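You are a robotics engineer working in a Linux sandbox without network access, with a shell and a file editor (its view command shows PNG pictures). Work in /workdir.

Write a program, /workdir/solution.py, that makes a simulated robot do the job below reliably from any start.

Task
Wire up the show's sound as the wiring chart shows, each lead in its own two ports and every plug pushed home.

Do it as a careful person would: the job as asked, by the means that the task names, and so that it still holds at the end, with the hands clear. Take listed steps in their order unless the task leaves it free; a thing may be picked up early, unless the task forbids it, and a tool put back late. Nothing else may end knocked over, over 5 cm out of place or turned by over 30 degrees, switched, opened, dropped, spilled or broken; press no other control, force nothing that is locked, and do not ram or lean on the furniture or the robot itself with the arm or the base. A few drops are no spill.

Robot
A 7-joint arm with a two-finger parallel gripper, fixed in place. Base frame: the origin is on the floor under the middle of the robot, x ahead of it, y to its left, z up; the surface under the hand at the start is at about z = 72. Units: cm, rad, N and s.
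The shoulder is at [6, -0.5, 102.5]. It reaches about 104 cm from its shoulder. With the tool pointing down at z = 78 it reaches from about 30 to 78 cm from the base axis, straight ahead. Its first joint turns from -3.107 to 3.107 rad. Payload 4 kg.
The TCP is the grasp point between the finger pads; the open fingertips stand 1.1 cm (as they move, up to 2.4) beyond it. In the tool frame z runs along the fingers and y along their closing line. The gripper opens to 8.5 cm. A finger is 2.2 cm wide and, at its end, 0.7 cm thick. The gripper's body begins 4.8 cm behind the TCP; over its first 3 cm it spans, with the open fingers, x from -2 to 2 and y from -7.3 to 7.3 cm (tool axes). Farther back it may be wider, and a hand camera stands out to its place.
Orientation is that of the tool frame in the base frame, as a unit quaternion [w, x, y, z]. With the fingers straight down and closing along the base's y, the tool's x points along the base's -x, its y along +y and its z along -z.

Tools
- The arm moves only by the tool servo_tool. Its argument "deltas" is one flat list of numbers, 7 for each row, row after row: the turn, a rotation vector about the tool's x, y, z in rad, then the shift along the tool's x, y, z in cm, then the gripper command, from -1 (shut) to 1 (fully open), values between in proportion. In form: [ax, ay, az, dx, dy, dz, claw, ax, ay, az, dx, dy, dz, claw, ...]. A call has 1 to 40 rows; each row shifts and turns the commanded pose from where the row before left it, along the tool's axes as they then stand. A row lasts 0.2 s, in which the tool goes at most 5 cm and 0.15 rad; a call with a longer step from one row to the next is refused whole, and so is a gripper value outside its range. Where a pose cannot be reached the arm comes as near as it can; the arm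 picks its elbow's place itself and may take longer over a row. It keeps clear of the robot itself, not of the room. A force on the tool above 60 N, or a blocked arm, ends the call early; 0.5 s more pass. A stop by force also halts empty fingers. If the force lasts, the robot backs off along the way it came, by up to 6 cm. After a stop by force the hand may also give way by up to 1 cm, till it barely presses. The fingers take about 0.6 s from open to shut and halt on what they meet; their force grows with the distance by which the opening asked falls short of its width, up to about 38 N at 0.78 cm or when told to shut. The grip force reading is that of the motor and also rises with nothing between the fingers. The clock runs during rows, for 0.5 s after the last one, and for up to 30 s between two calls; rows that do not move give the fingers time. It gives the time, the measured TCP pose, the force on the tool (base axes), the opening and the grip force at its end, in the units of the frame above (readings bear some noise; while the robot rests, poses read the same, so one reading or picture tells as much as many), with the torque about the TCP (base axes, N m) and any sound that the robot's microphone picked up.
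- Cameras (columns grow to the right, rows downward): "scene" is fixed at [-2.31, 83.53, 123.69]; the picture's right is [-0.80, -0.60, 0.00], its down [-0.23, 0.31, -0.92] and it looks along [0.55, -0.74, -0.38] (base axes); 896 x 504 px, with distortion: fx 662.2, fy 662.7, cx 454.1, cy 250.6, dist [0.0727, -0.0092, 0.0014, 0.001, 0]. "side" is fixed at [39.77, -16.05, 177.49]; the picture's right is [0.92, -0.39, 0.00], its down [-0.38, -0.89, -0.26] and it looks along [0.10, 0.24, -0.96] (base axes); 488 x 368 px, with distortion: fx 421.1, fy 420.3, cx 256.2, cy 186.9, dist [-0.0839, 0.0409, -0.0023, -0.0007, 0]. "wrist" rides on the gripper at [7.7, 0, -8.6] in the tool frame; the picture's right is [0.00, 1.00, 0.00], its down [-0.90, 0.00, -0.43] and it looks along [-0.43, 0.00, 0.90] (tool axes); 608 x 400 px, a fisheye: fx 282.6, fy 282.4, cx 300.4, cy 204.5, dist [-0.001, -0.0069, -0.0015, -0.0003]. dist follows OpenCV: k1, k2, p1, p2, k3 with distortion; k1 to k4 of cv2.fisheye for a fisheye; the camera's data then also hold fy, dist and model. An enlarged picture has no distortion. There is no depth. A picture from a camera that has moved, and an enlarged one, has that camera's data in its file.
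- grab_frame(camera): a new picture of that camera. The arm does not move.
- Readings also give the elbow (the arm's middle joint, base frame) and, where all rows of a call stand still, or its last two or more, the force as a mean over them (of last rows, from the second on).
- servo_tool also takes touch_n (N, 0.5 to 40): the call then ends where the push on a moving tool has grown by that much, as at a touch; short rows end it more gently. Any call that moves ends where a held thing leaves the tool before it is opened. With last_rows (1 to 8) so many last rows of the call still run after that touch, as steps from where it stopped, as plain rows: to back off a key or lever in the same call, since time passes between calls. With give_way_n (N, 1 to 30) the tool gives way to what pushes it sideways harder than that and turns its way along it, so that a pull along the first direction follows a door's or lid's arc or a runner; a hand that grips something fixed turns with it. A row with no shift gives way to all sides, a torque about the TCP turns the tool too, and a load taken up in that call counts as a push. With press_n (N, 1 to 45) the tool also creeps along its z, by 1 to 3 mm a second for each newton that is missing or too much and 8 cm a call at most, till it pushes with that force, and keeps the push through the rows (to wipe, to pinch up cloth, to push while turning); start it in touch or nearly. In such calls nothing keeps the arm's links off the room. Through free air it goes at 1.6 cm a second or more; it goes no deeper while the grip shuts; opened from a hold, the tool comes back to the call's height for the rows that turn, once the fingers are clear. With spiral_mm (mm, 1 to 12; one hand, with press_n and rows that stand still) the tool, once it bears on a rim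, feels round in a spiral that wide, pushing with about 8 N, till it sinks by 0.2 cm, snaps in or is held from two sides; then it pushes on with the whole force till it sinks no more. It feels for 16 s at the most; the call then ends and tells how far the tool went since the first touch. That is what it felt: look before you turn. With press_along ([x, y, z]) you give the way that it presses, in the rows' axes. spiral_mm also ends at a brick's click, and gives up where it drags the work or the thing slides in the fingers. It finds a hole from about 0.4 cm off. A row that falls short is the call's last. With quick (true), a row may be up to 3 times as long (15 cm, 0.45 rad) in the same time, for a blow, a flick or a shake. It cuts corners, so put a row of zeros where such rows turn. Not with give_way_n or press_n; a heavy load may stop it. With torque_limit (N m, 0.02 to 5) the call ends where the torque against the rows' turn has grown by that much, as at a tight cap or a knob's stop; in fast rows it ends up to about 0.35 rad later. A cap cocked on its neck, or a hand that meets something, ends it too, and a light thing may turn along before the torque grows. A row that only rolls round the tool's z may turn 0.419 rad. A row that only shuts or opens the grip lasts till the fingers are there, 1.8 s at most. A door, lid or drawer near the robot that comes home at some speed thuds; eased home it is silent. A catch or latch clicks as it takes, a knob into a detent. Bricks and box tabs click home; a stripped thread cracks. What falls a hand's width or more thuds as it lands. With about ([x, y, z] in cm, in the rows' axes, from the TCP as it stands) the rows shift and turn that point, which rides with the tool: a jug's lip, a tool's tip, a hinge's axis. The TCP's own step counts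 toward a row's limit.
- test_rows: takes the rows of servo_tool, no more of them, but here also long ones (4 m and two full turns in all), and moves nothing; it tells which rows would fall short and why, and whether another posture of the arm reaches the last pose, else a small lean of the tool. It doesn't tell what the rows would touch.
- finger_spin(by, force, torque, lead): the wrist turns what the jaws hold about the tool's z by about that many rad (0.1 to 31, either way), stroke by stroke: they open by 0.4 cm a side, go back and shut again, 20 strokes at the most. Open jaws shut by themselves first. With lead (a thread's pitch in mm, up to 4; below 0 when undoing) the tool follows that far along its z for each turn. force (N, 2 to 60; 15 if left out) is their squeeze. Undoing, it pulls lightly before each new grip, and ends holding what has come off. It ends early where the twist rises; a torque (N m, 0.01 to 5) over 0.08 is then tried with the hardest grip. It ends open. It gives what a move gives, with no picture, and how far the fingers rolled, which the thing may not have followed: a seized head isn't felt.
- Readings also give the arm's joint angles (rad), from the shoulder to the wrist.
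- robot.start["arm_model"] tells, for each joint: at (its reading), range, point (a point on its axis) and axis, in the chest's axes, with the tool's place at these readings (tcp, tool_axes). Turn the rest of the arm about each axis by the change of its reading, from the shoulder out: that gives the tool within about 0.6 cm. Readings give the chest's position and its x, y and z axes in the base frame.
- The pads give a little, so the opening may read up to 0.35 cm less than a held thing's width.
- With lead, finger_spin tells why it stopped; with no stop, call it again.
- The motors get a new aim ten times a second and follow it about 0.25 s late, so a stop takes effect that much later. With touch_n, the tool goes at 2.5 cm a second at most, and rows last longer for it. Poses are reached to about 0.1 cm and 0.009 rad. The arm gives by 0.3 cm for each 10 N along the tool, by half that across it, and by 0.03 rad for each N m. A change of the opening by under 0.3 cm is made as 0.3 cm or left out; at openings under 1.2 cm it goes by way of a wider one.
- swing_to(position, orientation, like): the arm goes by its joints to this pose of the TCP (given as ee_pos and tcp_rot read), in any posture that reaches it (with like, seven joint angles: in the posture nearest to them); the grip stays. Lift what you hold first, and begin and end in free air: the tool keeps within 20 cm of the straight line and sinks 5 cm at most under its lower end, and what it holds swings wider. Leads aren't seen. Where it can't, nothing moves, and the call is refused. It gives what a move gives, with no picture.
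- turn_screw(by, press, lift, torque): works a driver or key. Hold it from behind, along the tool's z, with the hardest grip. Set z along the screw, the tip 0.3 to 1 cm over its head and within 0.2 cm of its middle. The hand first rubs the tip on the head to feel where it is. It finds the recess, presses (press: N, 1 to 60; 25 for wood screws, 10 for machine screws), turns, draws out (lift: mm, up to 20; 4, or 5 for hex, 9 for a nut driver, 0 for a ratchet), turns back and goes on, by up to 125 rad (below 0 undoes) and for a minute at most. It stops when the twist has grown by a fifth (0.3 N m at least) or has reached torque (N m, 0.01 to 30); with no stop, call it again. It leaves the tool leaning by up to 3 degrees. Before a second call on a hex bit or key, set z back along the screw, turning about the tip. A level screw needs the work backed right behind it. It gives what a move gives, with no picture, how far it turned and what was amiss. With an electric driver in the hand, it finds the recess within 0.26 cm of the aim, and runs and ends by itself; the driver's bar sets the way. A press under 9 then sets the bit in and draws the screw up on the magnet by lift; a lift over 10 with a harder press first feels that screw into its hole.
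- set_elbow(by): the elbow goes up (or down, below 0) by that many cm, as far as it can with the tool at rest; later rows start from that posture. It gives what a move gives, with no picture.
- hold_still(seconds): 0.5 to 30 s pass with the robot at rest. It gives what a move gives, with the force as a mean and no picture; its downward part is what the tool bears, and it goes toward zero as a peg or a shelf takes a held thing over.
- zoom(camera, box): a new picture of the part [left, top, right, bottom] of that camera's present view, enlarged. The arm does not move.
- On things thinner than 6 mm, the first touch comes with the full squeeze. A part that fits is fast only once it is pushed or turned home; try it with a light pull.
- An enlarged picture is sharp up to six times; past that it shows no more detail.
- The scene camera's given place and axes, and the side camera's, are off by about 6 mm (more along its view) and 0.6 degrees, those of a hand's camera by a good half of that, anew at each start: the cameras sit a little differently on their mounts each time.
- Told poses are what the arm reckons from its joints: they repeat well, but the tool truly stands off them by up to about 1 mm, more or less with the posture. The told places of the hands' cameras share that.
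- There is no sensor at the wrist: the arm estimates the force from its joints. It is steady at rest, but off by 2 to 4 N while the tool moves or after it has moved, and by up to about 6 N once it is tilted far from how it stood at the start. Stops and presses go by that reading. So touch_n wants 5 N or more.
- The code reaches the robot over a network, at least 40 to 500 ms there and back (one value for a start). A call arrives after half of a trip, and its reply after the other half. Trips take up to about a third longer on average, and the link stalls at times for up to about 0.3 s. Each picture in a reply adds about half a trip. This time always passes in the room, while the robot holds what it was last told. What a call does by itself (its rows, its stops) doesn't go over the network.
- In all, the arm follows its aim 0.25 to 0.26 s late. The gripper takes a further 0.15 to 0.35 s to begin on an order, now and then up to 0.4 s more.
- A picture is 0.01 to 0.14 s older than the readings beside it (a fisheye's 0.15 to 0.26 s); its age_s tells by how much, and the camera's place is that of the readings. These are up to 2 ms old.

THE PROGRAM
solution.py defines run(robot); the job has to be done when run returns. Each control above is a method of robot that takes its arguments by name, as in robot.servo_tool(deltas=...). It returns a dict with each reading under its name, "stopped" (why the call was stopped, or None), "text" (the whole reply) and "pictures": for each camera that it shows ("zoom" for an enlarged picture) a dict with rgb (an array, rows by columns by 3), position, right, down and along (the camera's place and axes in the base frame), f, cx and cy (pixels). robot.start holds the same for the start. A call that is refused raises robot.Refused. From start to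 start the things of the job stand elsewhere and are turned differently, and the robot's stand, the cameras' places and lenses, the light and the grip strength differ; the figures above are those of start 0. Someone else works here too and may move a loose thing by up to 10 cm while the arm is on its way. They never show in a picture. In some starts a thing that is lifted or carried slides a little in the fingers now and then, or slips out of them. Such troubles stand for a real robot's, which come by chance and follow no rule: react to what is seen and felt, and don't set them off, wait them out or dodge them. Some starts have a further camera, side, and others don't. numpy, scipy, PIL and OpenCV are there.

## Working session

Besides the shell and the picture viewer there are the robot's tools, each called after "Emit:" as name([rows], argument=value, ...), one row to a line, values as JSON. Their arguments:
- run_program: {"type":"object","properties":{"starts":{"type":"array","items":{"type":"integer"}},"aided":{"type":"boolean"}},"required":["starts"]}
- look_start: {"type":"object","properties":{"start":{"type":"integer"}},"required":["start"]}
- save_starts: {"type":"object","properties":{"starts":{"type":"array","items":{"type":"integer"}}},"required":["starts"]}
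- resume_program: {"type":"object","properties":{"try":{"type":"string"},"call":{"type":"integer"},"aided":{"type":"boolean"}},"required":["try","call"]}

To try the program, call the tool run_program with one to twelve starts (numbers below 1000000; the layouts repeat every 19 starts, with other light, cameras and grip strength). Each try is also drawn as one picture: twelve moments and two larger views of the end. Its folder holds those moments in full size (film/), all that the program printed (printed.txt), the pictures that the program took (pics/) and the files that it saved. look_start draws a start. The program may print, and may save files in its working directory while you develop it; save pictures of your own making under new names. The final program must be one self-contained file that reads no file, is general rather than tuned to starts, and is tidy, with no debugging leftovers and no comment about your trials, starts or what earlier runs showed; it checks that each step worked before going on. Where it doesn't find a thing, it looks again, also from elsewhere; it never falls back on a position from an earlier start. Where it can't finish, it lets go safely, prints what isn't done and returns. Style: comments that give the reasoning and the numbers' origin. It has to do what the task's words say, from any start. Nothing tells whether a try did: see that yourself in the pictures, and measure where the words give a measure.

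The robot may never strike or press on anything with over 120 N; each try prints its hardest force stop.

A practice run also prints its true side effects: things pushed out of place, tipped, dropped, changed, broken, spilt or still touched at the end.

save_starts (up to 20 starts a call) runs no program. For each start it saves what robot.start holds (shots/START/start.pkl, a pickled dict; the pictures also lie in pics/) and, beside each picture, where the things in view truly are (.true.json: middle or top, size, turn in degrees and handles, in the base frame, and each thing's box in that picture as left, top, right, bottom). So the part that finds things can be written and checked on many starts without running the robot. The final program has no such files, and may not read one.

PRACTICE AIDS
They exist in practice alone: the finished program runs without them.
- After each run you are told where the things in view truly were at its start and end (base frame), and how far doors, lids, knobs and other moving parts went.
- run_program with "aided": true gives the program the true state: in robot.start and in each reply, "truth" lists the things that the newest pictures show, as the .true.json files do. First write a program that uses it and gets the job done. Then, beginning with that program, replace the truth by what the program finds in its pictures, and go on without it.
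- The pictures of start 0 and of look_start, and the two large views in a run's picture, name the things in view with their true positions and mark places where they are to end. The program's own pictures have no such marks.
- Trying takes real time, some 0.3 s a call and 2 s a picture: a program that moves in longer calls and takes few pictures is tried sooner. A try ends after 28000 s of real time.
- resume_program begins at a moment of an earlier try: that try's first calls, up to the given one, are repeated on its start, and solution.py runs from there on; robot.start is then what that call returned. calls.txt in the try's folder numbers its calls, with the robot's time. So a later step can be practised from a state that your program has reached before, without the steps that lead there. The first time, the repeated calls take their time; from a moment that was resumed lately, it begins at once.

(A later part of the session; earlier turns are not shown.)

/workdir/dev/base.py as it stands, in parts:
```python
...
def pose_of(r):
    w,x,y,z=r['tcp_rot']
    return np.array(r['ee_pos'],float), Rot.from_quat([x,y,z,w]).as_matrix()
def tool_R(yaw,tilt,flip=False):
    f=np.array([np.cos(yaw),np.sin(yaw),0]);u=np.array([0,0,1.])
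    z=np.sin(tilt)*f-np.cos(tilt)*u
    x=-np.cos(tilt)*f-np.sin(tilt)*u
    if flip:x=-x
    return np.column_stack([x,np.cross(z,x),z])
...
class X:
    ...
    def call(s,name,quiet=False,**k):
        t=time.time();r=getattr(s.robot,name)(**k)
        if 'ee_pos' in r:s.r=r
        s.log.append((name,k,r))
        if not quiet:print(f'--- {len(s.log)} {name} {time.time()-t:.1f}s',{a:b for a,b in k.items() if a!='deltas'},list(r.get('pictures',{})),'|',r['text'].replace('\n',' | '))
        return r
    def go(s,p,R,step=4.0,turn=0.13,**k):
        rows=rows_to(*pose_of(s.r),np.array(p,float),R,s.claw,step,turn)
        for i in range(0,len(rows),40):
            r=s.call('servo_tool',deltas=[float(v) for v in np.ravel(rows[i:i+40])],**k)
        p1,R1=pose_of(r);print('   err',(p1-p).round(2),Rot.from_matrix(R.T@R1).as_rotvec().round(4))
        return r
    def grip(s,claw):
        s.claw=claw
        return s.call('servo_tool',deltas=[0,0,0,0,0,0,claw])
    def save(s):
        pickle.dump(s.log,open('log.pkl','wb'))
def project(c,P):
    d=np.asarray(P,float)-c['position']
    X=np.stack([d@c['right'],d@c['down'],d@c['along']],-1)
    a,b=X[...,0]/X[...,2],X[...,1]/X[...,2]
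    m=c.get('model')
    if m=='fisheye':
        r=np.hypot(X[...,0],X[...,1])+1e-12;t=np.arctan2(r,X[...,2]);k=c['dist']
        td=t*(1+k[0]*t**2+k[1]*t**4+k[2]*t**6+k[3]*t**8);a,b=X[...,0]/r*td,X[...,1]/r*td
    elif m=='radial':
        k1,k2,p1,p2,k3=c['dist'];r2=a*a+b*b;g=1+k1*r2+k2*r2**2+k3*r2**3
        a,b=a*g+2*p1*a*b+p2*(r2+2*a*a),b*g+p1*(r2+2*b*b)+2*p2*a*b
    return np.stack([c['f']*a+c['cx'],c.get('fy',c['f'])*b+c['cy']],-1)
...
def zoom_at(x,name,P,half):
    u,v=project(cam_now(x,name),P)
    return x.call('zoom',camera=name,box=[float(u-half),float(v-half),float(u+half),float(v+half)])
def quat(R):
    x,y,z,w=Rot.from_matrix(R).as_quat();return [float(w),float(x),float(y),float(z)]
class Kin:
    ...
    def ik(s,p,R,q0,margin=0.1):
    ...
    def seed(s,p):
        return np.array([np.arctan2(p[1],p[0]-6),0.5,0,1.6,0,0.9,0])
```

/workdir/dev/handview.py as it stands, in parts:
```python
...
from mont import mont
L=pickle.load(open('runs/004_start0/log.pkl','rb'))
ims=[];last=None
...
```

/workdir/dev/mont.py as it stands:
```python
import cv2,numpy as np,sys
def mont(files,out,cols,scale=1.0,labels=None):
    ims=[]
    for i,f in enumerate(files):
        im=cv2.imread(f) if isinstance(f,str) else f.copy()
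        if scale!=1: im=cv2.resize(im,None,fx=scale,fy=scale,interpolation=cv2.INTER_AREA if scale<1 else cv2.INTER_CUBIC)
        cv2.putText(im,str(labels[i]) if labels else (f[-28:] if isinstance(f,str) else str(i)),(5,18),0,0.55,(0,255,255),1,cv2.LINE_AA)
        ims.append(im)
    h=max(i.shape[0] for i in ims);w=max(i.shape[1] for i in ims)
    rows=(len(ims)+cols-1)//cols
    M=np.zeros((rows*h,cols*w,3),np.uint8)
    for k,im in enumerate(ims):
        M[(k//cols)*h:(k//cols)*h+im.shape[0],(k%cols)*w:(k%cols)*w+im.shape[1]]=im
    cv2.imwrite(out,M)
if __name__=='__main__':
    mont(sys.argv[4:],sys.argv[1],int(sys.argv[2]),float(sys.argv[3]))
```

View /workdir/dev/m1.png

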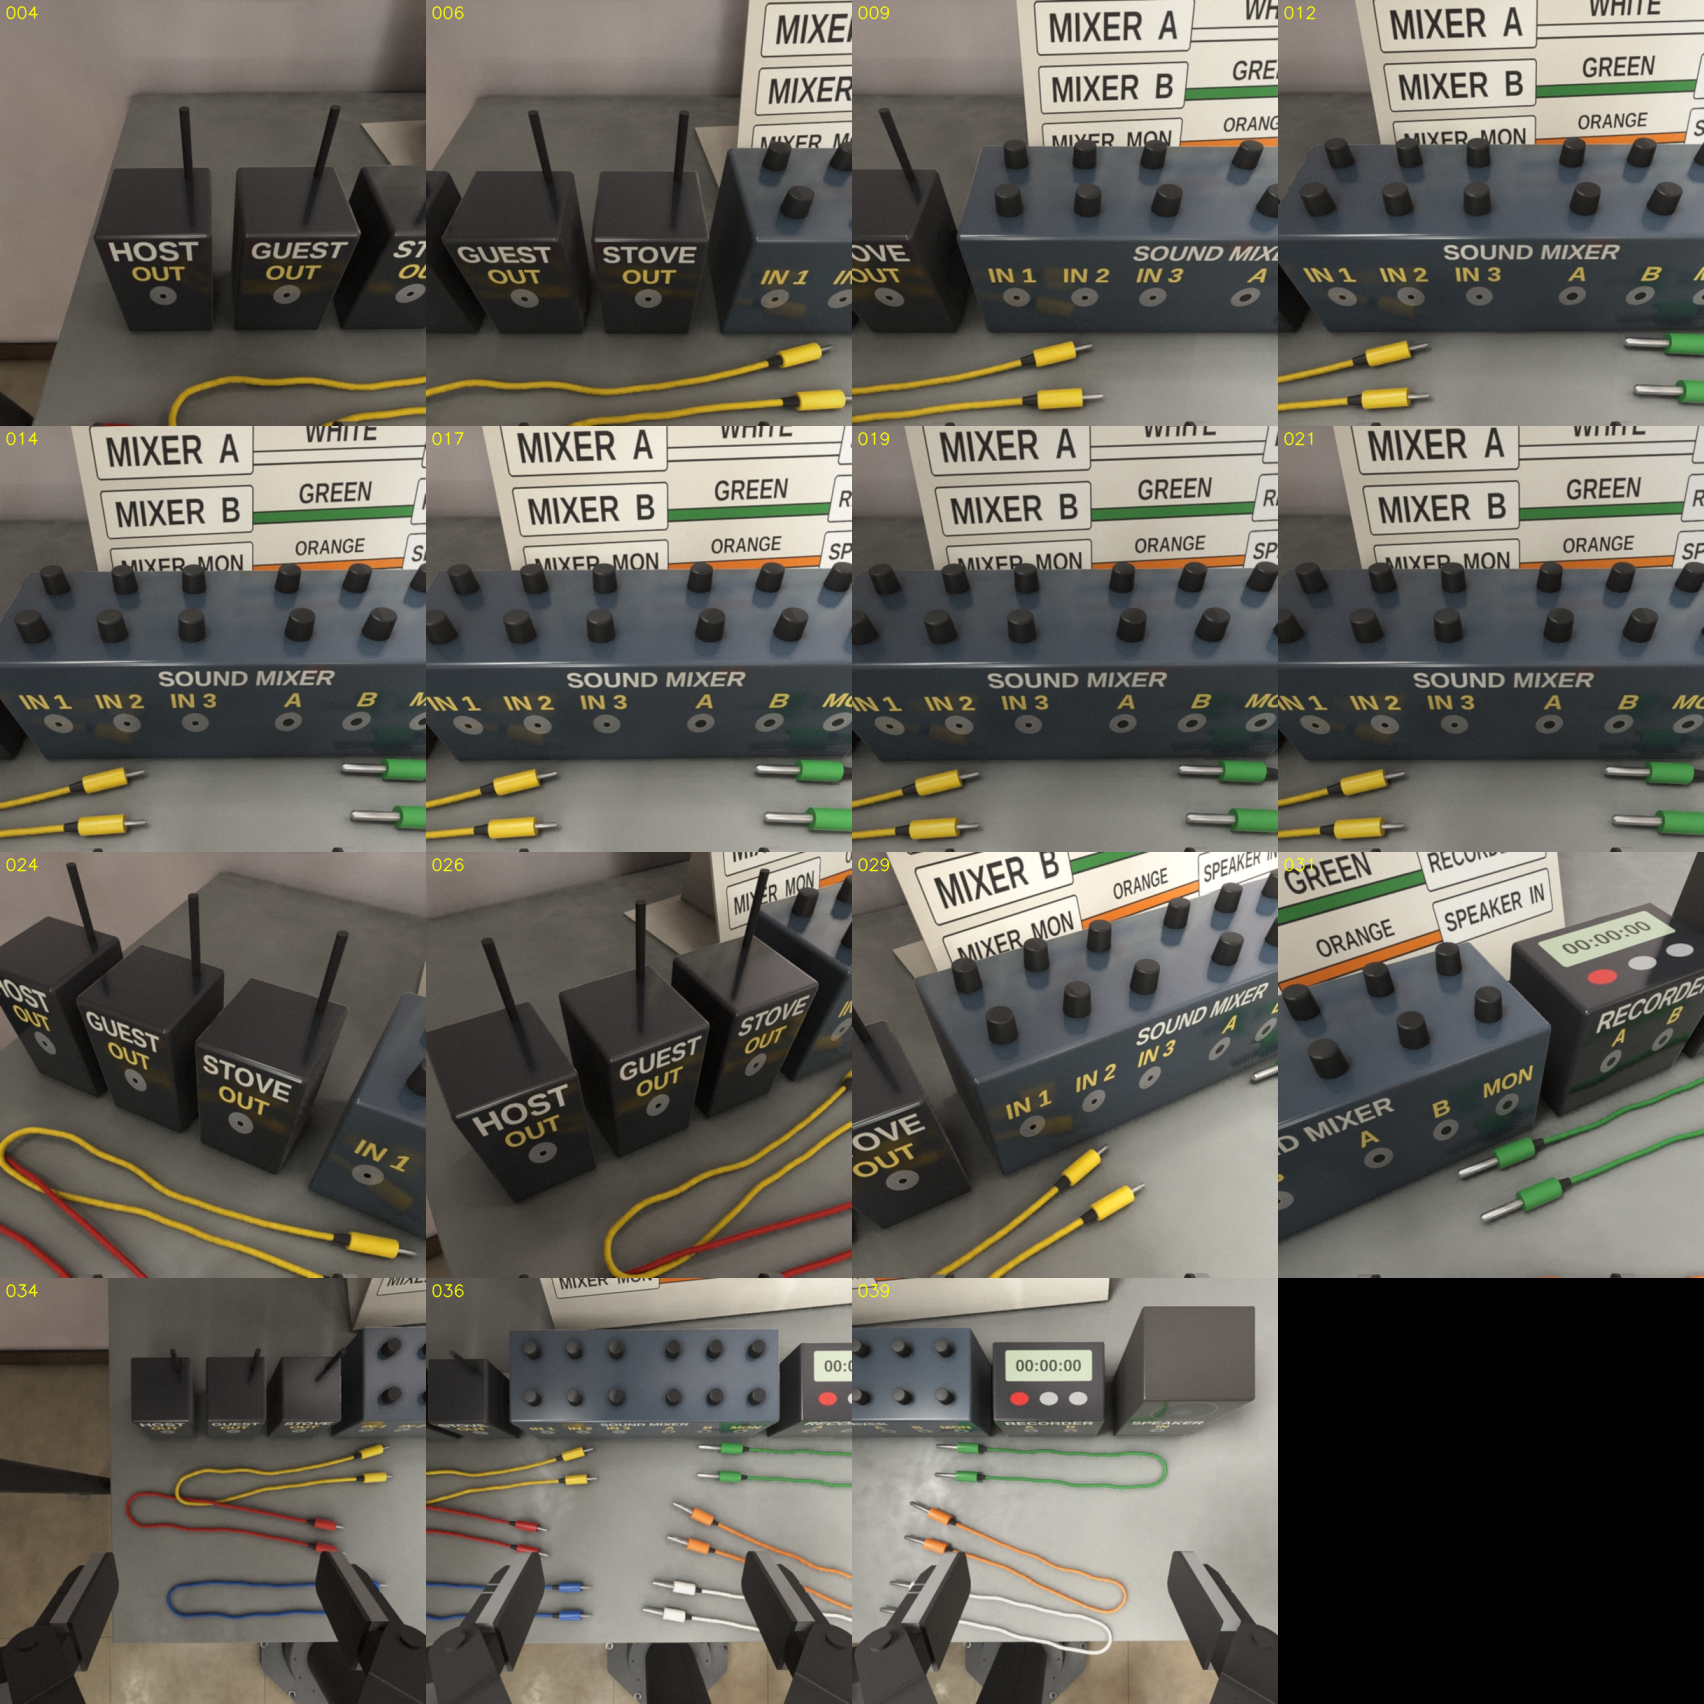

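```bash
cd /workdir; cat > dev/rings.py <<'E'
import sys;sys.path.insert(0,'dev')
from base import *
from scipy.ndimage import map_coordinates
from scipy.optimize import least_squares
def rays(c,uv):
    uv=np.asarray(uv,float)
    d=c['along']+((uv[...,:1]-c['cx'])*c['right']+(uv[...,1:]-c['cy'])*c['down'])/c['f']
    return d/np.linalg.norm(d,axis=-1,keepdims=True)
def ell_pts(e,t,s=1.0):
    (x,y),(a,b),ang=e;ang=np.radians(ang)
    u,v=a/2*np.cos(t)*s,b/2*np.sin(t)*s
    return np.stack([x+u*np.cos(ang)-v*np.sin(ang),y+u*np.sin(ang)+v*np.cos(ang)],-1)
def find_rings(c):
    g=cv2.GaussianBlur(c['rgb'].min(2).astype(np.float32),(0,0),0.8)
    out=[];t=np.linspace(0,2*np.pi,48,endpoint=False)
    samp=lambda p:map_coordinates(g,[p[...,1],p[...,0]],order=1,mode='nearest')
    for th in 20*1.18**np.arange(13):
        cs,_=cv2.findContours((g>th).astype(np.uint8),cv2.RETR_LIST,cv2.CHAIN_APPROX_NONE)
        for k in cs:
            if not 30<len(k)<900:continue
            e=cv2.fitEllipse(k);a,b=e[1]
            if a<6 or b>5*a or abs(cv2.contourArea(k)/(np.pi*a*b/4)-1)>0.04:continue
            if any(np.hypot(*np.subtract(e[0],o['e'][0]))<b/2 for o in out):continue
            band=samp(np.stack([ell_pts(e,t,s) for s in(0.68,0.8)]));ou=samp(ell_pts(e,t,1.25));mid=samp(ell_pts(e,t,0.08)).mean()
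            hi=np.median(band);lo=np.median(ou)
            if hi<1.3*lo or mid>0.75*hi or band.std()>0.25*(hi-lo):continue
            s=np.linspace(0.7,1.3,25);pr=samp(np.stack([ell_pts(e,t,v) for v in s]))
            w=np.maximum(-np.diff(pr,axis=0),0)**2;sm=(w*(s[1:]+s[:-1])[:,None]/2).sum(0)/(w.sum(0)+1e-9)
            pts=ell_pts(e,t,sm);e=cv2.fitEllipse(pts.astype(np.float32))
            out.append(dict(e=e,pts=pts,hi=hi,lo=lo,mid=mid))
    return out
if __name__=='__main__':
    L=pickle.load(open(sys.argv[1]+'/log.pkl','rb'))
    V=[]
    for n,k,r in L:
        if 'ee_pos' in r:last=r
        if n=='zoom':
            c=r['pictures']['zoom'];R=find_rings(c);V.append((c,last,R))
            o=[]
            for q in R:
                d=rays(c,q['e'][0]);P=c['position']+d*(63.7-c['position'][0])/d[0]
                o.append((P.round(1).tolist(),round(q['e'][1][1]/c['f']*((P-c['position'])@c['along']),2)))
            print(sorted(o,key=lambda a:-a[0][1]))
    V=V[:12]
    obs=[];Y=[]
    for i,(c,l,R) in enumerate(V):
        for q in R:
            d=rays(c,q['e'][0]);P=c['position']+d*(63.7-c['position'][0])/d[0]
            if abs(P[2]-75)>1:continue
            j=[k for k,y in enumerate(Y) if abs(y[1]-P[1])<1.5]
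            if not j:Y.append(P);j=[len(Y)-1]
            obs.append((i,j[0],q))
    def res(v,full=False):
        M=Rot.from_rotvec(v[:3]).as_matrix();o=[]
        n=np.array([np.cos(v[6]),np.sin(v[6]),0])
        for i,j,q in obs:
            c,l,_=V[i];p,R=pose_of(l);W=R@M@R.T
            d=rays(c,q['pts'])@W.T;C=c['position']+R@v[3:6];P=v[8+3*j:11+3*j]
            X=C+d*(((P-C)@n)/(d@n))[:,None]
            o.append(np.linalg.norm(X-P,axis=1)-v[7])
        return o if full else np.r_[np.concatenate(o),v[3:6]*0.02]
    s=least_squares(res,np.r_[np.zeros(7),0.75,np.ravel(Y)]);v=s.x
    print('rot',np.degrees(v[:3]),'t',v[3:6],'yaw',np.degrees(v[6]),'r',v[7],'rms',np.sqrt(np.mean(s.fun**2)))
    P=v[8:].reshape(-1,3);print(P[np.argsort(-P[:,1])].round(2))
    print([(i,j,round(float(np.sqrt((o**2).mean())),3)) for (i,j,_),o in zip(obs,res(v,True))])
E
python3 dev/rings.py runs/005_start0
```

```text
[([63.7, 46.6, 77.3], np.float64(1.17)), ([63.7, 46.1, 79.0], np.float64(1.38)), ([63.7, 45.5, 75.4], np.float64(1.8)), ([63.7, 39.4, 79.0], np.float64(1.14)), ([63.7, 38.4, 77.4], np.float64(1.16)), ([63.7, 37.3, 75.5], np.float64(1.83)), ([63.7, 30.2, 77.4], np.float64(1.35)), ([63.7, 29.2, 75.6], np.float64(2.1))]
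[([63.7, 38.8, 77.3], np.float64(1.27)), ([63.7, 37.7, 75.4], np.float64(1.92)), ([63.7, 30.6, 77.3], np.float64(1.12)), ([63.7, 29.6, 79.0], np.float64(1.14)), ([63.7, 29.5, 75.4], np.float64(1.77)), ([63.7, 21.1, 75.5], np.float64(1.95)), ([63.7, 16.7, 75.5], np.float64(1.81))]
[([63.7, 29.9, 75.4], np.float64(2.06)), ([63.7, 21.4, 75.4], np.float64(1.8)), ([63.7, 16.9, 75.5], np.float64(1.78)), ([63.7, 12.8, 79.0], np.float64(1.1)), ([63.7, 12.4, 75.5], np.float64(1.85)), ([63.7, 6.2, 75.5], np.float64(2.05))]
[([63.7, 21.5, 75.4], np.float64(1.99)), ([63.7, 17.0, 75.4], np.float64(1.85)), ([63.7, 12.9, 79.0], np.float64(1.02)), ([63.7, 12.5, 75.4], np.float64(1.78)), ([63.7, 6.3, 75.5], np.float64(1.84)), ([63.7, 1.8, 75.5], np.float64(1.99))]
[([63.7, 21.6, 75.4], np.float64(2.0)), ([63.7, 17.0, 75.4], np.float64(1.86)), ([63.7, 12.9, 79.0], np.float64(1.03)), ([63.7, 12.5, 75.5], np.float64(1.78)), ([63.7, 6.3, 75.5], np.float64(1.83)), ([63.7, 1.8, 75.5], np.float64(1.97))]
[([63.7, 21.6, 75.3], np.float64(2.05)), ([63.7, 17.0, 75.4], np.float64(1.89)), ([63.7, 12.9, 78.9], np.float64(1.04)), ([63.7, 12.5, 75.4], np.float64(1.79)), ([63.7, 6.3, 75.5], np.float64(1.82)), ([63.7, 1.8, 75.5], np.float64(1.94)), ([63.7, -2.7, 75.5], np.float64(2.19))]
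[([63.7, 21.6, 75.3], np.float64(2.06)), ([63.7, 17.1, 75.4], np.float64(1.9)), ([63.7, 13.0, 79.0], np.float64(1.05)), ([63.7, 12.5, 75.4], np.float64(1.79)), ([63.7, 9.9, 79.0], np.float64(0.96)), ([63.7, 6.4, 75.5], np.float64(1.81)), ([63.7, 1.8, 75.5], np.float64(1.93)), ([63.7, -2.6, 75.5], np.float64(2.09))]
[([63.7, 21.6, 75.4], np.float64(2.06)), ([63.7, 17.1, 75.4], np.float64(1.9)), ([63.7, 13.0, 79.0], np.float64(1.05)), ([63.7, 12.5, 75.4], np.float64(1.79)), ([63.7, 6.4, 75.5], np.float64(1.81)), ([63.7, 1.9, 75.5], np.float64(1.94)), ([63.7, -2.6, 75.5], np.float64(2.09))]
[([63.7, 47.2, 77.3], np.float64(1.52)), ([63.7, 46.6, 78.9], np.float64(1.84)), ([63.7, 46.1, 75.4], np.float64(2.22)), ([63.7, 38.8, 77.3], np.float64(1.31)), ([63.7, 37.8, 75.4], np.float64(1.96)), ([63.7, 30.6, 77.4], np.float64(1.15)), ([63.7, 29.6, 79.0], np.float64(1.17)), ([63.7, 29.5, 75.5], np.float64(1.78)), ([63.7, 21.1, 75.5], np.float64(1.91))]
[([63.7, 46.5, 77.3], np.float64(1.17)), ([63.7, 46.0, 78.9], np.float64(1.36)), ([63.7, 45.5, 75.4], np.float64(1.81)), ([63.7, 39.3, 79.0], np.float64(1.16)), ([63.7, 38.3, 77.3], np.float64(1.17)), ([63.7, 37.2, 75.4], np.float64(1.83)), ([63.7, 30.1, 77.4], np.float64(1.33)), ([63.7, 29.2, 79.0], np.float64(1.44)), ([63.7, 29.1, 75.5], np.float64(2.05)), ([63.7, 20.8, 75.6], np.float64(2.4))]
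[([63.7, 30.7, 77.3], np.float64(1.31)), ([63.7, 29.8, 79.0], np.float64(1.32)), ([63.7, 29.7, 75.4], np.float64(1.96)), ([63.7, 21.2, 75.5], np.float64(1.78)), ([63.7, 16.7, 75.5], np.float64(1.86)), ([63.7, 12.6, 79.1], np.float64(1.21)), ([63.7, 12.2, 75.5], np.float64(1.97)), ([63.7, 6.0, 75.6], np.float64(2.18)), ([63.7, 1.6, 75.6], np.float64(2.3))]
[([63.7, 10.1, 78.8], np.float64(1.1)), ([63.7, 6.6, 75.3], np.float64(1.85)), ([63.7, 2.0, 75.4], np.float64(1.79)), ([63.7, -2.5, 75.4], np.float64(1.84)), ([63.7, -2.6, 77.3], np.float64(1.18)), ([63.7, -11.2, 75.5], np.float64(2.08)), ([63.7, -13.0, 79.0], np.float64(1.64)), ([63.7, -16.1, 75.5], np.float64(2.22))]
[]
[]
[]
rot [-0.23583278 -0.30184431  0.23896284] t [ 0.10279731 -0.10049662  0.14418968] yaw -0.05866469475763389 r 0.8682948160734513 rms 0.035487198087797815
[[ 63.42  45.46  75.74]
 [ 63.4   37.48  75.77]
 [ 63.39  29.5   75.8 ]
 [ 63.42  21.3   75.76]
 [ 63.51  16.93  75.65]
 [ 63.44  12.49  75.73]
 [ 63.41   6.5   75.76]
 [ 63.39   2.1   75.78]
 [ 63.37  -2.28  75.78]
 [ 63.26 -10.65  75.88]
 [ 63.35 -15.57  75.78]]
[(0, 0, 0.018), (0, 1, 0.012), (0, 2, 0.015), (1, 1, 0.041), (1, 2, 0.032), (1, 3, 0.033), (1, 4, 0.146), (2, 2, 0.024), (2, 5, 0.032), (2, 4, 0.017), (2, 3, 0.039), (2, 6, 0.034), (3, 5, 0.017), (3, 3, 0.021), (3, 6, 0.02), (3, 4, 0.016), (3, 7, 0.014), (4, 5, 0.013), (4, 3, 0.016), (4, 6, 0.018), (4, 4, 0.022), (4, 7, 0.021), (5, 3, 0.024), (5, 5, 0.022), (5, 6, 0.025), (5, 4, 0.016), (5, 7, 0.022), (5, 8, 0.129), (6, 3, 0.013), (6, 5, 0.009), (6, 6, 0.008), (6, 4, 0.012), (6, 7, 0.005), (6, 8, 0.017), (7, 5, 0.01), (7, 6, 0.009), (7, 3, 0.009), (7, 7, 0.015), (7, 4, 0.017), (7, 8, 0.03), (8, 2, 0.044), (8, 1, 0.032), (8, 0, 0.019), (8, 3, 0.024), (9, 0, 0.013), (9, 1, 0.017), (9, 2,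 0.02), (9, 3, 0.051), (10, 2, 0.044), (10, 3, 0.04), (10, 4, 0.064), (10, 5, 0.028), (10, 6, 0.027), (10, 7, 0.026), (11, 6, 0.028), (11, 7, 0.027), (11, 8, 0.016), (11, 9, 0.01), (11, 10, 0.01)]
```

```bash
cd /workdir; cat > dev/rect.py <<'E'
import sys;sys.path.insert(0,'dev')
from base import *
from mont import mont
def fix(c,l,rot=np.radians([-0.236,-0.302,0.239]),t=[0.103,-0.1,0.144]):
    p,R=pose_of(l);W=R@Rot.from_rotvec(rot).as_matrix()@R.T;c=dict(c)
    for k in('right','down','along'):c[k]=W@c[k]
    c['position']=c['position']+R@np.array(t);return c
def rect(c,o,a,b,ra,rb,s,step=2):
    u,v=np.meshgrid(np.arange(ra[0],ra[1],np.sign(ra[1]-ra[0])/s),np.arange(rb[0],rb[1],np.sign(rb[1]-rb[0])/s))
    m=project(c,np.array(o)+u[...,None]*np.array(a)+v[...,None]*np.array(b)).astype(np.float32)
    im=cv2.remap(c['rgb'][...,::-1],m[...,0],m[...,1],cv2.INTER_LINEAR);im=(255*(im/255.)**0.7).astype(np.uint8)
    if step:
      for g in np.arange(np.ceil(min(ra)/step)*step,max(ra),step):x=int(abs(g-ra[0])*s);cv2.line(im,(x,0),(x,8),(0,255,0));cv2.putText(im,'%g'%g,(x-6,20),0,.35,(0,255,0))
      for g in np.arange(np.ceil(min(rb)/step)*step,max(rb),step):
        y=int(abs(g-rb[0])*s);cv2.putText(im,'%g'%g,(2,y+3),0,.35,(0,255,0))
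        for h in np.arange(np.ceil(min(ra)/step)*step,max(ra),step):cv2.circle(im,(int(abs(h-ra[0])*s),y),1,(0,255,0),-1)
    return im
if __name__=='__main__':
    L=pickle.load(open('runs/005_start0/log.pkl','rb'));C=[]
    for n,k,r in L:
        if 'ee_pos' in r:last=r
        if n=='zoom':C.append(fix(r['pictures']['zoom'],last))
    sc=pickle.load(open('shots/0/start.pkl','rb'))['pictures']
    ims=[rect(C[0],[63.4,0,0],[0,1,0],[0,0,1],(52,12),(88,70),18),rect(C[3],[63.4,0,0],[0,1,0],[0,0,1],(30,-10),(88,70),18),rect(C[14],[63.4,0,0],[0,1,0],[0,0,1],(5,-35),(88,70),18),
      rect(C[12],[0,0,80],[0,1,0],[1,0,0],(58,18),(78,60),18),rect(C[13],[0,0,80],[0,1,0],[1,0,0],(30,-10),(78,60),18),rect(C[14],[0,0,84],[0,1,0],[1,0,0],(5,-35),(78,60),18),
      rect(C[12],[0,0,72],[0,1,0],[1,0,0],(66,-14),(70,28),9),rect(C[13],[0,0,72.6],[0,1,0],[1,0,0],(24,-6),(64,50),24,1),rect(C[0],[67.9,0,0],[0,1,0],[0,0,1],(52,12),(88,70),18)]
    mont(ims,'dev/m1.png',3)
E
python3 dev/rect.py
```

```text
(no output)
```

View /workdir/dev/m1.png

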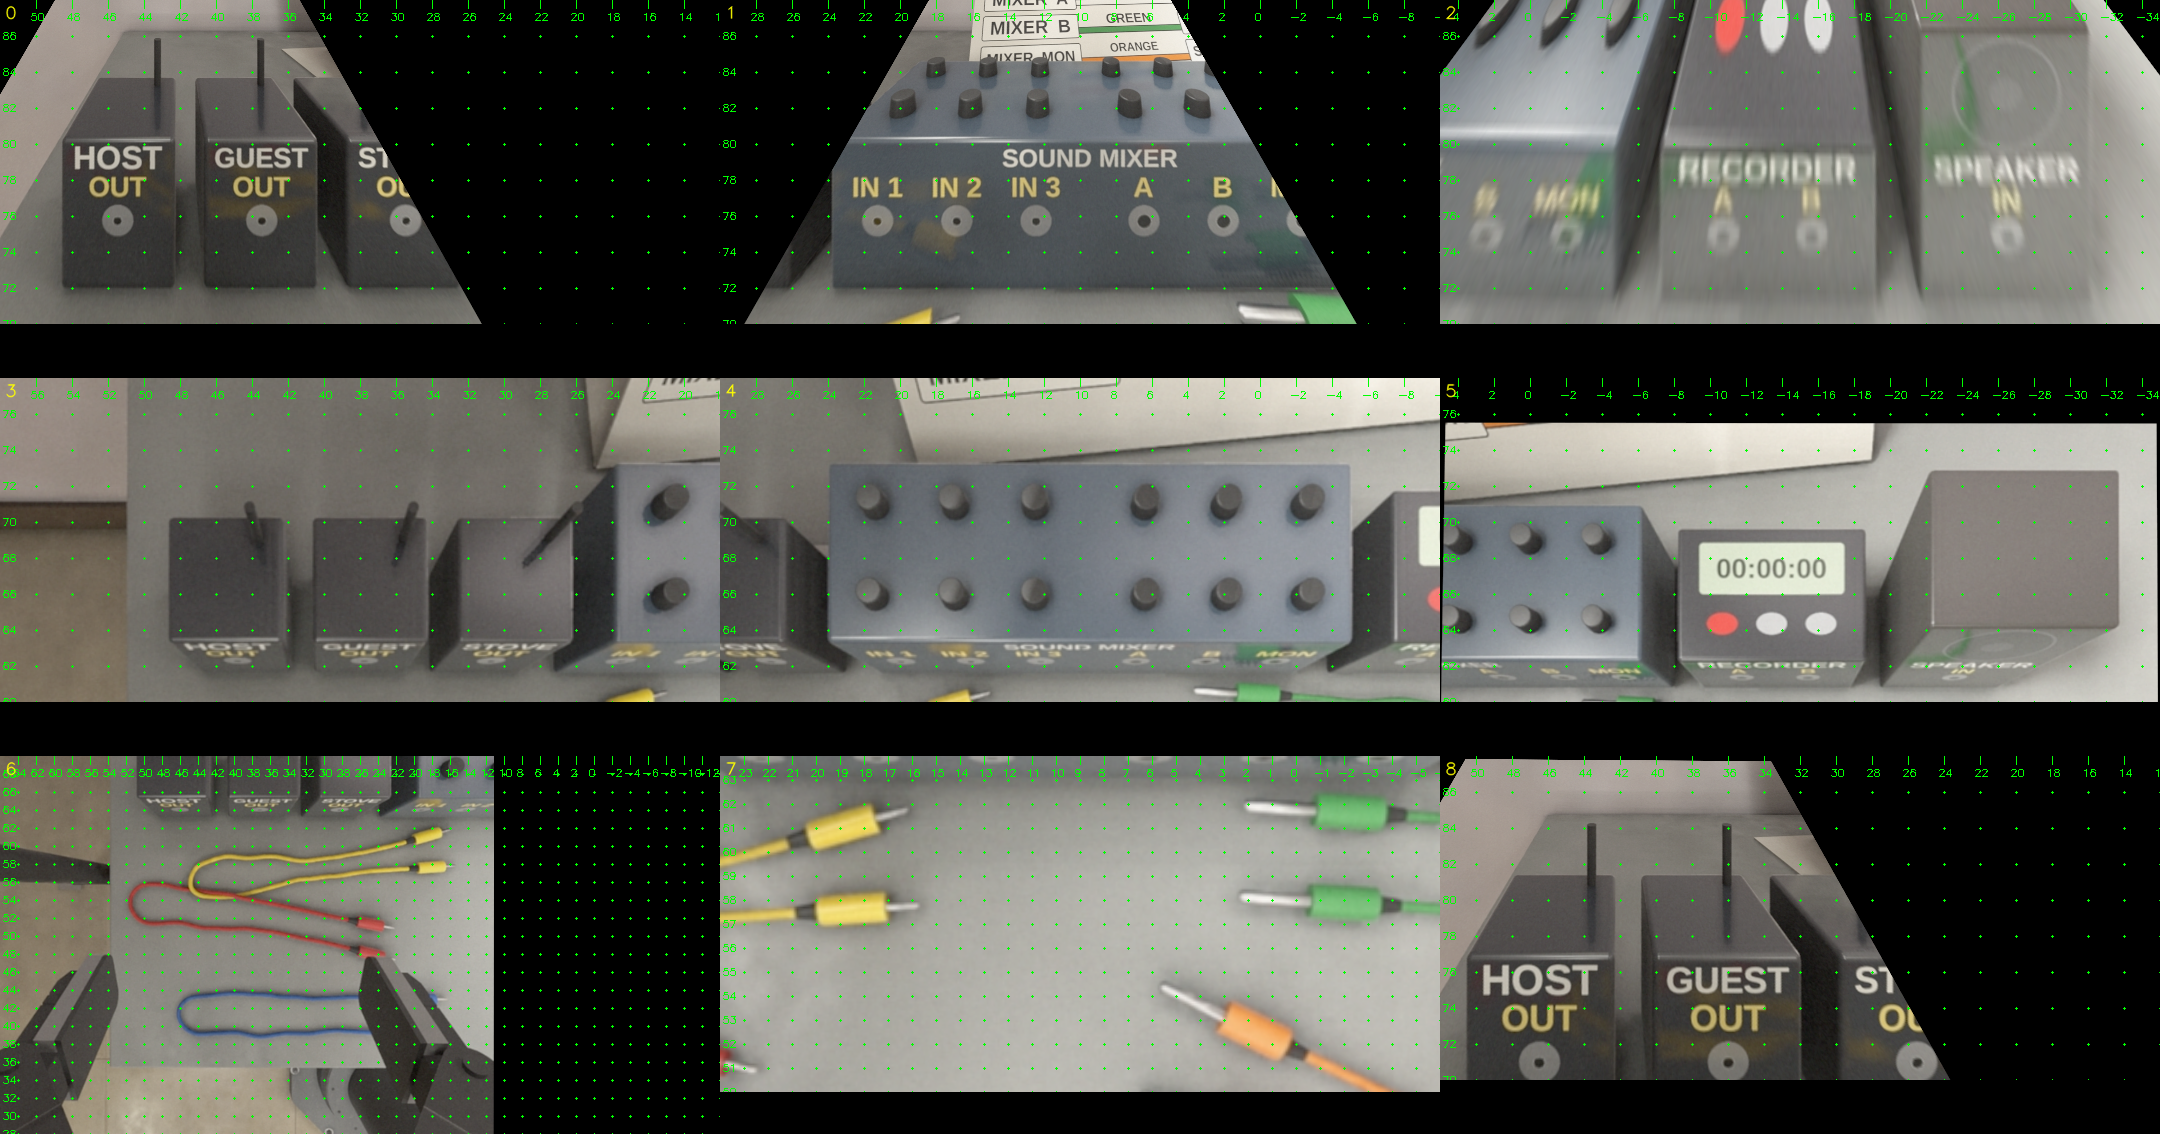

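```bash
cd /workdir; cat > dev/rough.py <<'E'
import sys;sys.path.insert(0,'dev')
from base import *
from mont import mont
import json
def sample(c,P):
    m=project(c,P).astype(np.float32);d=P-c['position'];z=d@c['along']/np.linalg.norm(d,axis=-1)
    h,w=c['rgb'].shape[:2]
    ok=(z>0.55)&(m[...,0]>0)&(m[...,0]<w-1)&(m[...,1]>0)&(m[...,1]<h-1)
    return cv2.remap(c['rgb'],m[...,0],m[...,1],cv2.INTER_LINEAR).astype(np.float32),ok
def rough(pics,dbg=None):
    g=np.arange(-100,100,0.5);X,Y=np.meshgrid(g+20,g,indexing='ij')
    def plane(z):return np.stack([X,Y,np.full_like(X,z)],-1)
    D=[];OK=[];Ls=[]
    for c in pics:
        im,ok=sample(c,plane(76));v=np.log(im.mean(2)+8)
        D.append(v);OK.append(ok)
        im,ok=sample(c,plane(72.3));im+=10
        ch=im/im.mean(2,keepdims=True)
        med=np.dstack([cv2.medianBlur(np.clip(ch[...,k]*80,0,255).astype(np.uint8),11) for k in range(3)])/80.
        Ls.append(cv2.dilate(((np.linalg.norm(ch-med,axis=2)>0.25)&ok).astype(np.uint8),np.ones((3,3))))
    lead=(np.sum(Ls,0)>=2).astype(np.float32)
    best=[]
    for yaw in np.radians(np.arange(-180,180,2)):
        M=cv2.getRotationMatrix2D((200,200),-np.degrees(yaw),1)
        W=lambda a:cv2.warpAffine(a.astype(np.float32),M,(400,400))
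        box=lambda a,d,w,off:np.roll(cv2.blur(a,(2*w,2*d)),-2*off,0)
        S=0
        for v,ok in zip(D,OK):
            vo,o=W(v*ok),W(ok)
            n1,n2=box(o,6,78,3),box(o,10,78,-9)
            S=S+np.minimum(n1,n2)*np.clip(box(vo,10,78,-9)/(n2+1e-3)-box(vo,6,78,3)/(n1+1e-3),-1,0.9)
        l=W(lead);S=np.maximum(S,0)*np.maximum(box(l,24,76,-13),0)
        i,j=np.unravel_index(S.argmax(),S.shape);u=cv2.invertAffineTransform(M)@[j,i,1]
        best.append((float(S[i,j]),u[1]/2-80,u[0]/2-100,yaw))
    b=max(best);other=max(k for k in best if abs(np.angle(np.exp(1j*(k[3]-b[3]))))>0.4)
    if dbg is not None:
        im=np.clip(np.max([np.where(o,np.exp(v),0) for v,o in zip(D,OK)],0)*1.3,0,255).astype(np.uint8)
        im=cv2.cvtColor(im,cv2.COLOR_GRAY2BGR);im[lead>0]=(0,0,255)
        o=np.array(b[1:3]);s=np.array([-np.sin(b[3]),np.cos(b[3])]);px=lambda p:(int((p[1]+100)*2),int((p[0]+80)*2))
        cv2.line(im,px(o-39*s),px(o+39*s),(0,255,0));dbg.append(im)
    return b,other
if __name__=='__main__':
    dbg=[];out={}
    for i in range(19):
        s=pickle.load(open(f'shots/{i}/start.pkl','rb'))
        b,o=rough([s['pictures'][k] for k in('scene','wrist')],dbg);out[i]=b[1:]
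        f=np.array([np.cos(b[3]),np.sin(b[3])]);sv=np.array([-f[1],f[0]])
        T=json.load(open(f'shots/{i}/pics/000_scene.true.json'))['things']
        print(i,np.round(b[:3],2),round(np.degrees(b[3])),round(o[0],2),[(t['name'][0],int(round((t['centre'][:2]-np.array(b[1:3]))@f))) for t in T if 'plug' in t['name']])
    mont(dbg,'dev/m1.png',5);pickle.dump(out,open('dev/rough.pkl','wb'))
E
time python3 dev/rough.py
```

```text
0 [ 0.11 60.68  9.93] 2 0.06 [('r', -12), ('r', -8), ('b', -21), ('b', -17), ('y', -2), ('y', 1), ('w', -21), ('w', -17), ('g', -3), ('g', 1)]
1 [ 0.18 50.5  42.46] -2 0.09 [('r', -13), ('r', -12), ('b', -16), ('b', -13), ('y', -3), ('y', 0), ('w', -20), ('w', -17), ('g', -2), ('g', 2)]
2 [  0.14  39.5  -50.5 ] -90 0.08 [('r', -13), ('r', -10), ('b', -21), ('b', -17), ('y', -4), ('y', -1), ('w', -22), ('w', -18), ('g', -3), ('g', 0)]
3 [  0.18  40.08 -43.34] -96 0.09 [('r', -18), ('r', -13), ('b', -24), ('b', -20), ('y', -7), ('y', -3), ('w', -22), ('w', -18), ('g', -5), ('g', -1)]
4 [  0.14  34.97 -42.06] -86 0.1 [('r', -8), ('r', -4), ('b', -17), ('b', -13), ('y', -6), ('y', -2), ('w', -22), ('w', -18), ('g', -4), ('g', -1)]
5 [ 0.17 52.42 34.09] 44 0.06 [('r', -11), ('r', -9), ('b', -13), ('b', -10), ('y', -4), ('y', 0), ('w', -22), ('w', -18), ('g', -4), ('g', -1)]
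6 [  0.13  48.09 -41.01] -92 0.08 [('r', -5), ('r', -2), ('b', -22), ('b', -18), ('y', -6), ('y', -2), ('w', -19), ('w', -15), ('g', -4), ('g', 0)]
7 [  0.17  44.   -42.  ] -90 0.11 [('r', -14), ('r', -10), ('b', -21), ('b', -17), ('y', -6), ('y', -2), ('w', -24), ('w', -20), ('g', -4), ('g', -1)]
8 [ 0.18 50.5  35.5 ] 0 0.09 [('r', -12), ('r', -7), ('b', -19), ('b', -16), ('y', -2), ('y', 1), ('w', -20), ('w', -17), ('g', -4), ('g', 0)]
9 [ 0.15 61.   15.5 ] 0 0.05 [('r', -12), ('r', -9), ('b', -21), ('b', -18), ('y', -4), ('y', -1), ('w', -22), ('w', -19), ('g', -3), ('g', 1)]
10 [  0.14  37.   -39.5 ] -90 0.09 [('r', -12), ('r', -9), ('b', -16), ('b', -13), ('y', -2), ('y', 2), ('w', -20), ('w', -16), ('g', -3), ('g', 0)]
11 [ 0.18 47.24 28.64] 28 0.08 [('r', -13), ('r', -9), ('b', -10), ('b', -6), ('y', -5), ('y', -2), ('w', -16), ('w', -13), ('g', 3), ('g', 7)]
12 [  0.13  36.17 -48.25] -94 0.1 [('r', -15), ('r', -12), ('b', -25), ('b', -22), ('y', -8), ('y', -4), ('w', -24), ('w', -20), ('g', -5), ('g', -1)]
13 [ 0.23 55.5  27.5 ] 0 0.09 [('r', -11), ('r', -6), ('b', -21), ('b', -17), ('y', -3), ('y', 1), ('w', -22), ('w', -18), ('g', -5), ('g', -1)]
14 [ 0.19 46.   40.5 ] 0 0.1 [('r', -13), ('r', -12), ('b', -21), ('b', -18), ('y', -5), ('y', -2), ('w', -22), ('w', -17), ('g', -4), ('g', 0)]
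15 [ 0.25 50.5  23.  ] 0 0.15 [('r', -13), ('r', -10), ('b', -14), ('b', -11), ('y', -2), ('y', 2), ('w', -21), ('w', -17), ('g', -3), ('g', 1)]
16 [  0.3   62.64 -11.99] -44 0.12 [('r', -15), ('r', -11), ('b', -23), ('b', -19), ('y', -6), ('y', -2), ('w', -24), ('w', -20), ('g', -7), ('g', -3)]
17 [ 0.23 60.39 10.6 ] -2 0.09 [('r', -13), ('r', -9), ('b', -21), ('b', -17), ('y', -3), ('y', 0), ('w', -22), ('w', -18), ('g', -2), ('g', 2)]
18 [  0.17  51.67 -43.05] -96 0.13 [('r', -16), ('r', -13), ('b', -15), ('b', -12), ('y', -8), ('y', -4), ('w', -24), ('w', -20), ('g', -3), ('g', 1)]
real	0m30.491s
user	0m33.512s
sys	0m4.921s
```

View /workdir/dev/m1.png

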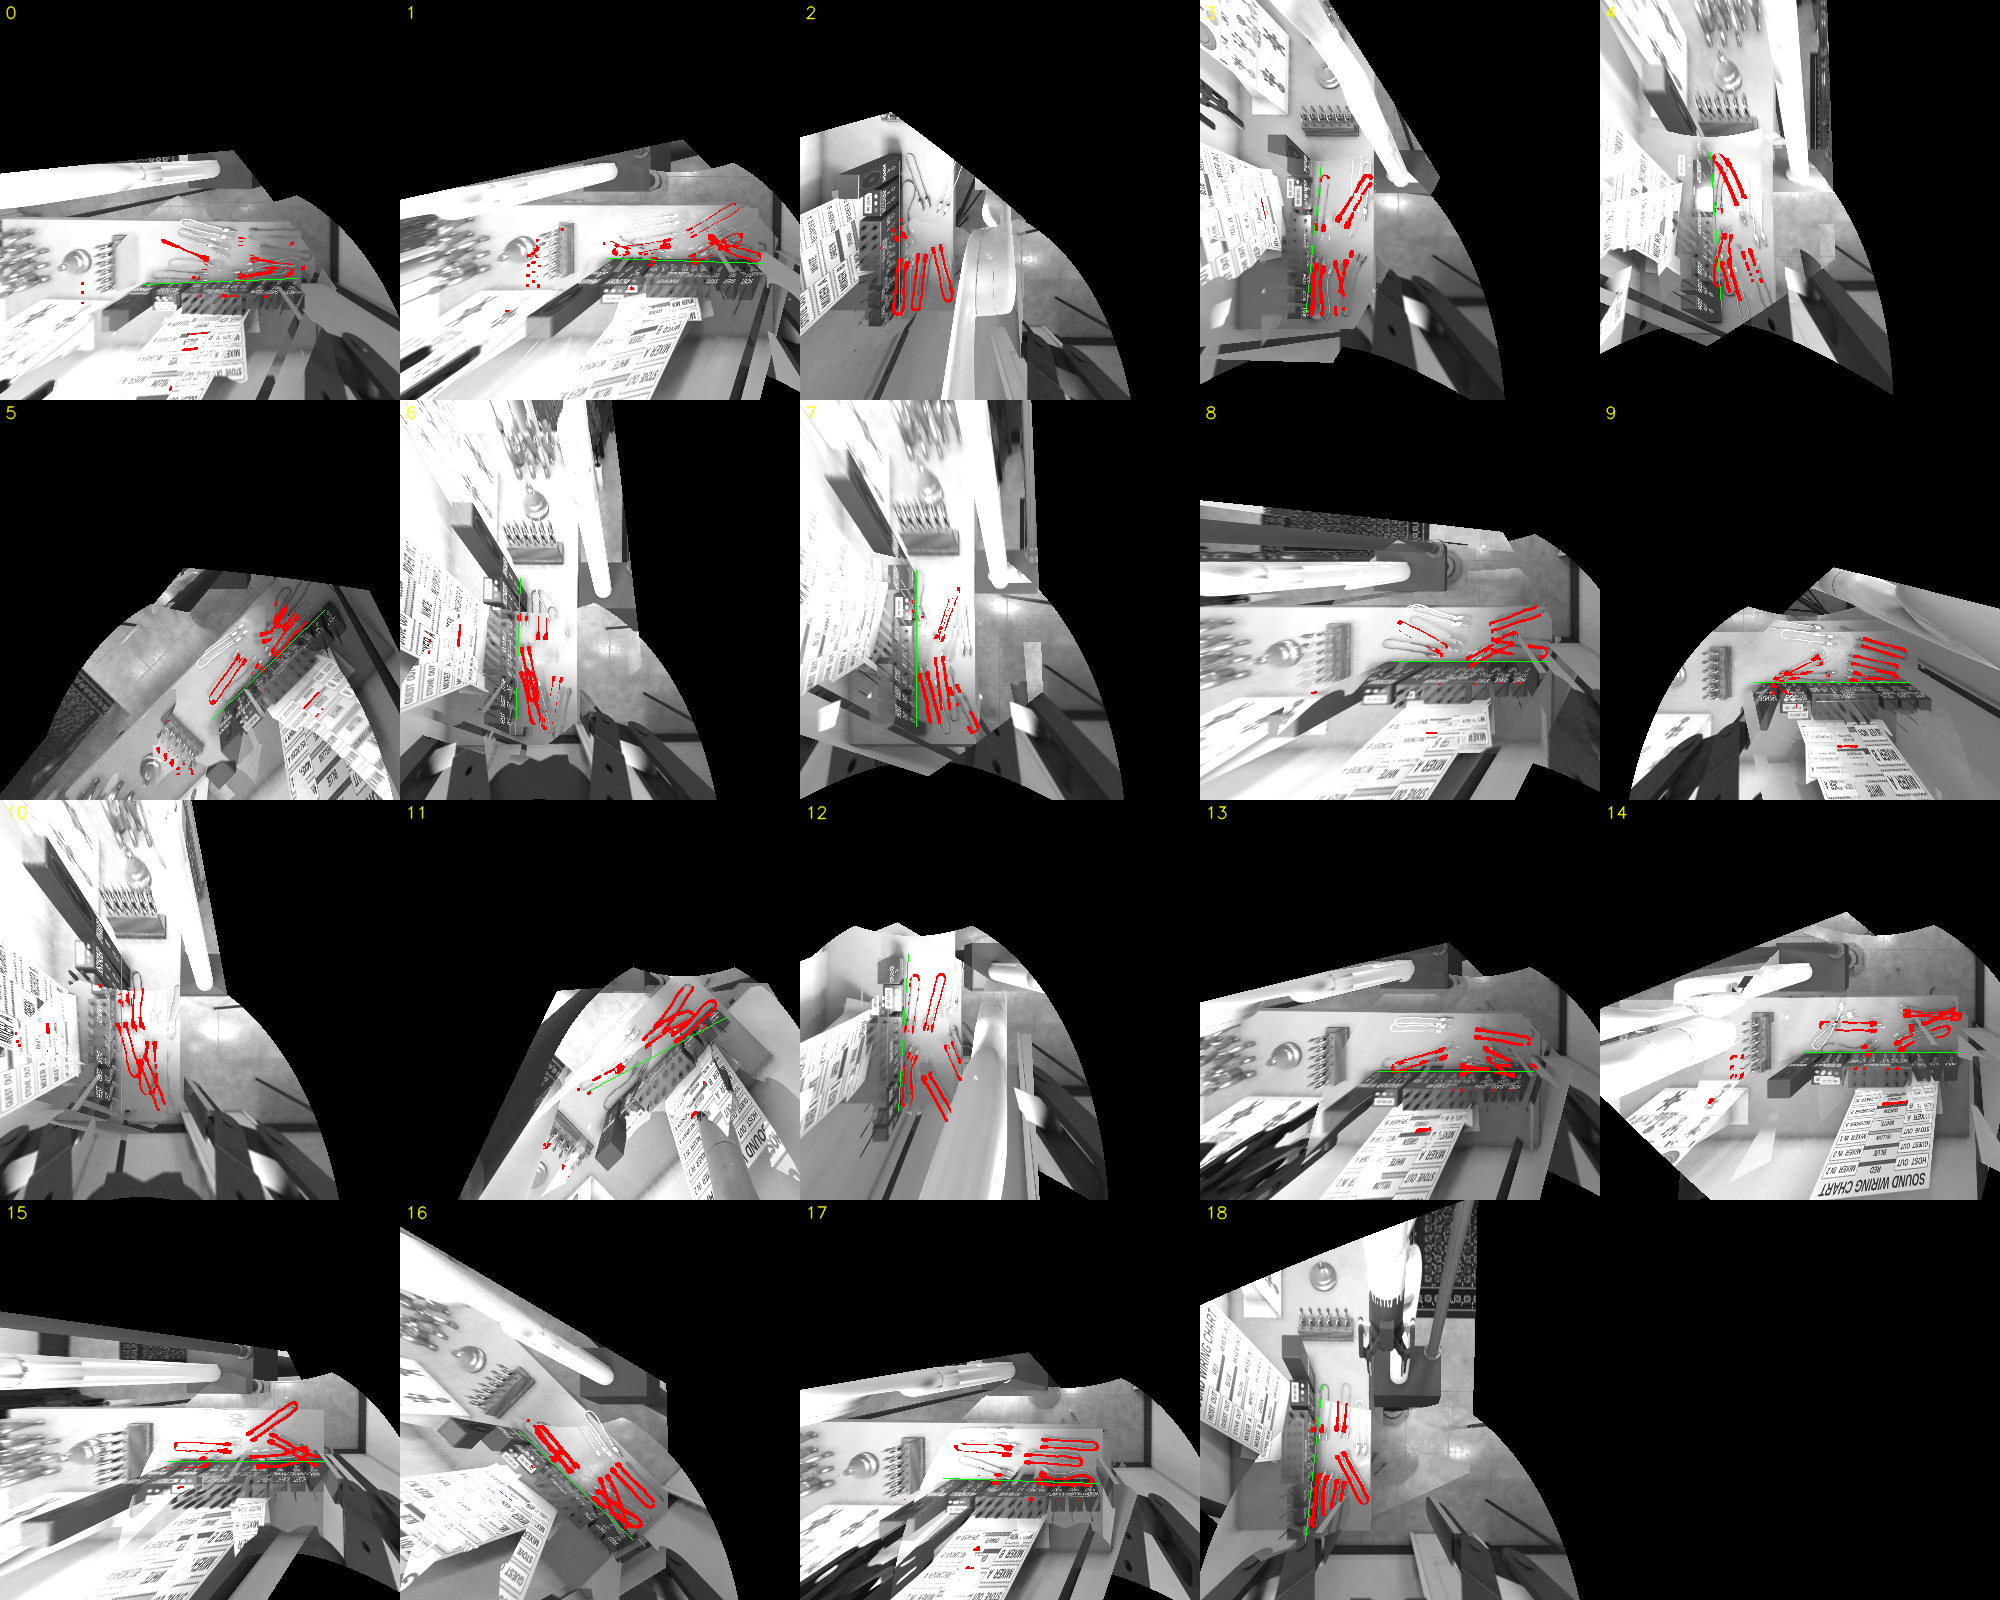

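```bash
cd /workdir; python3 - <<'E'
s=open('dev/base.py').read()
s=s.replace("""'|',r['text'].replace('\\n',' | '))""","""'|',' | '.join(l for l in r['text'].split('\\n') if not l.startswith(('chest','elbow','joints allow','moment'))))""")
open('dev/base.py','w').write(s)
E
cat dev/base.py > solution.py; cat >> solution.py <<'E'
def run(robot):
    x=X(robot);K=Kin(robot.start)
    t=np.radians(17)
    p=np.array([48,12,92.]);R=tool_R(0,t,True)
    q,e=K.ik(p,R,K.seed(p));print(q,e)
    x.call('swing_to',position=p.tolist(),orientation=quat(R),like=q.tolist())
    x.grip(2.6/4.25-1)
    for tt in (0,15,30):
        R=tool_R(-np.pi/2,np.radians(tt),True)
        x.go([48,12,76],R)
        x.call('hold_still',seconds=0.5)
        x.go([48,12,75],R,step=0.5)
        for z in np.arange(74.9,74.05,-0.15):
            r=x.go([48,12,z],R,quiet=True);print(tt,round(z,2),r['ee_pos'],r['wrist_force'],r['opening'],r['pictures'].keys())
        x.go([48,12,78],R)
    # red plug: middle 51.7,25.0 ; cable end 52.1,27.3
    d=np.array([-0.4,-2.3,0]);d/=np.linalg.norm(d);yaw=np.arctan2(d[1],d[0])
    R=tool_R(yaw,t,True);G=np.array([51.7,25.0,72.6])-0.3*d
    zg=2.4-(0.5-1.1*np.sin(t))/np.cos(t);p=G-zg*R[:,2]
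    x.go(p+[0,0,5],R)
    zoom_at(x,'wrist',G,70)
    x.go(p,R,step=1)
    zoom_at(x,'wrist',G,70)
    x.grip(-1)
    zoom_at(x,'wrist',G,70)
    x.go(p+[0,0,5],R,step=1.5)
    zoom_at(x,'wrist',G+[0,0,5],70)
    R=tool_R(0,t,True);G=np.array([63.4-1.9-1.4-3,16.9,75.8]);p=G-zg*R[:,2]
    x.go(p,R,step=2)
    zoom_at(x,'wrist',G+[1,0,0],70)
    zoom_at(x,'scene',G+[2,0,0],45)
    x.save()
E
```

```text
(no output)
```

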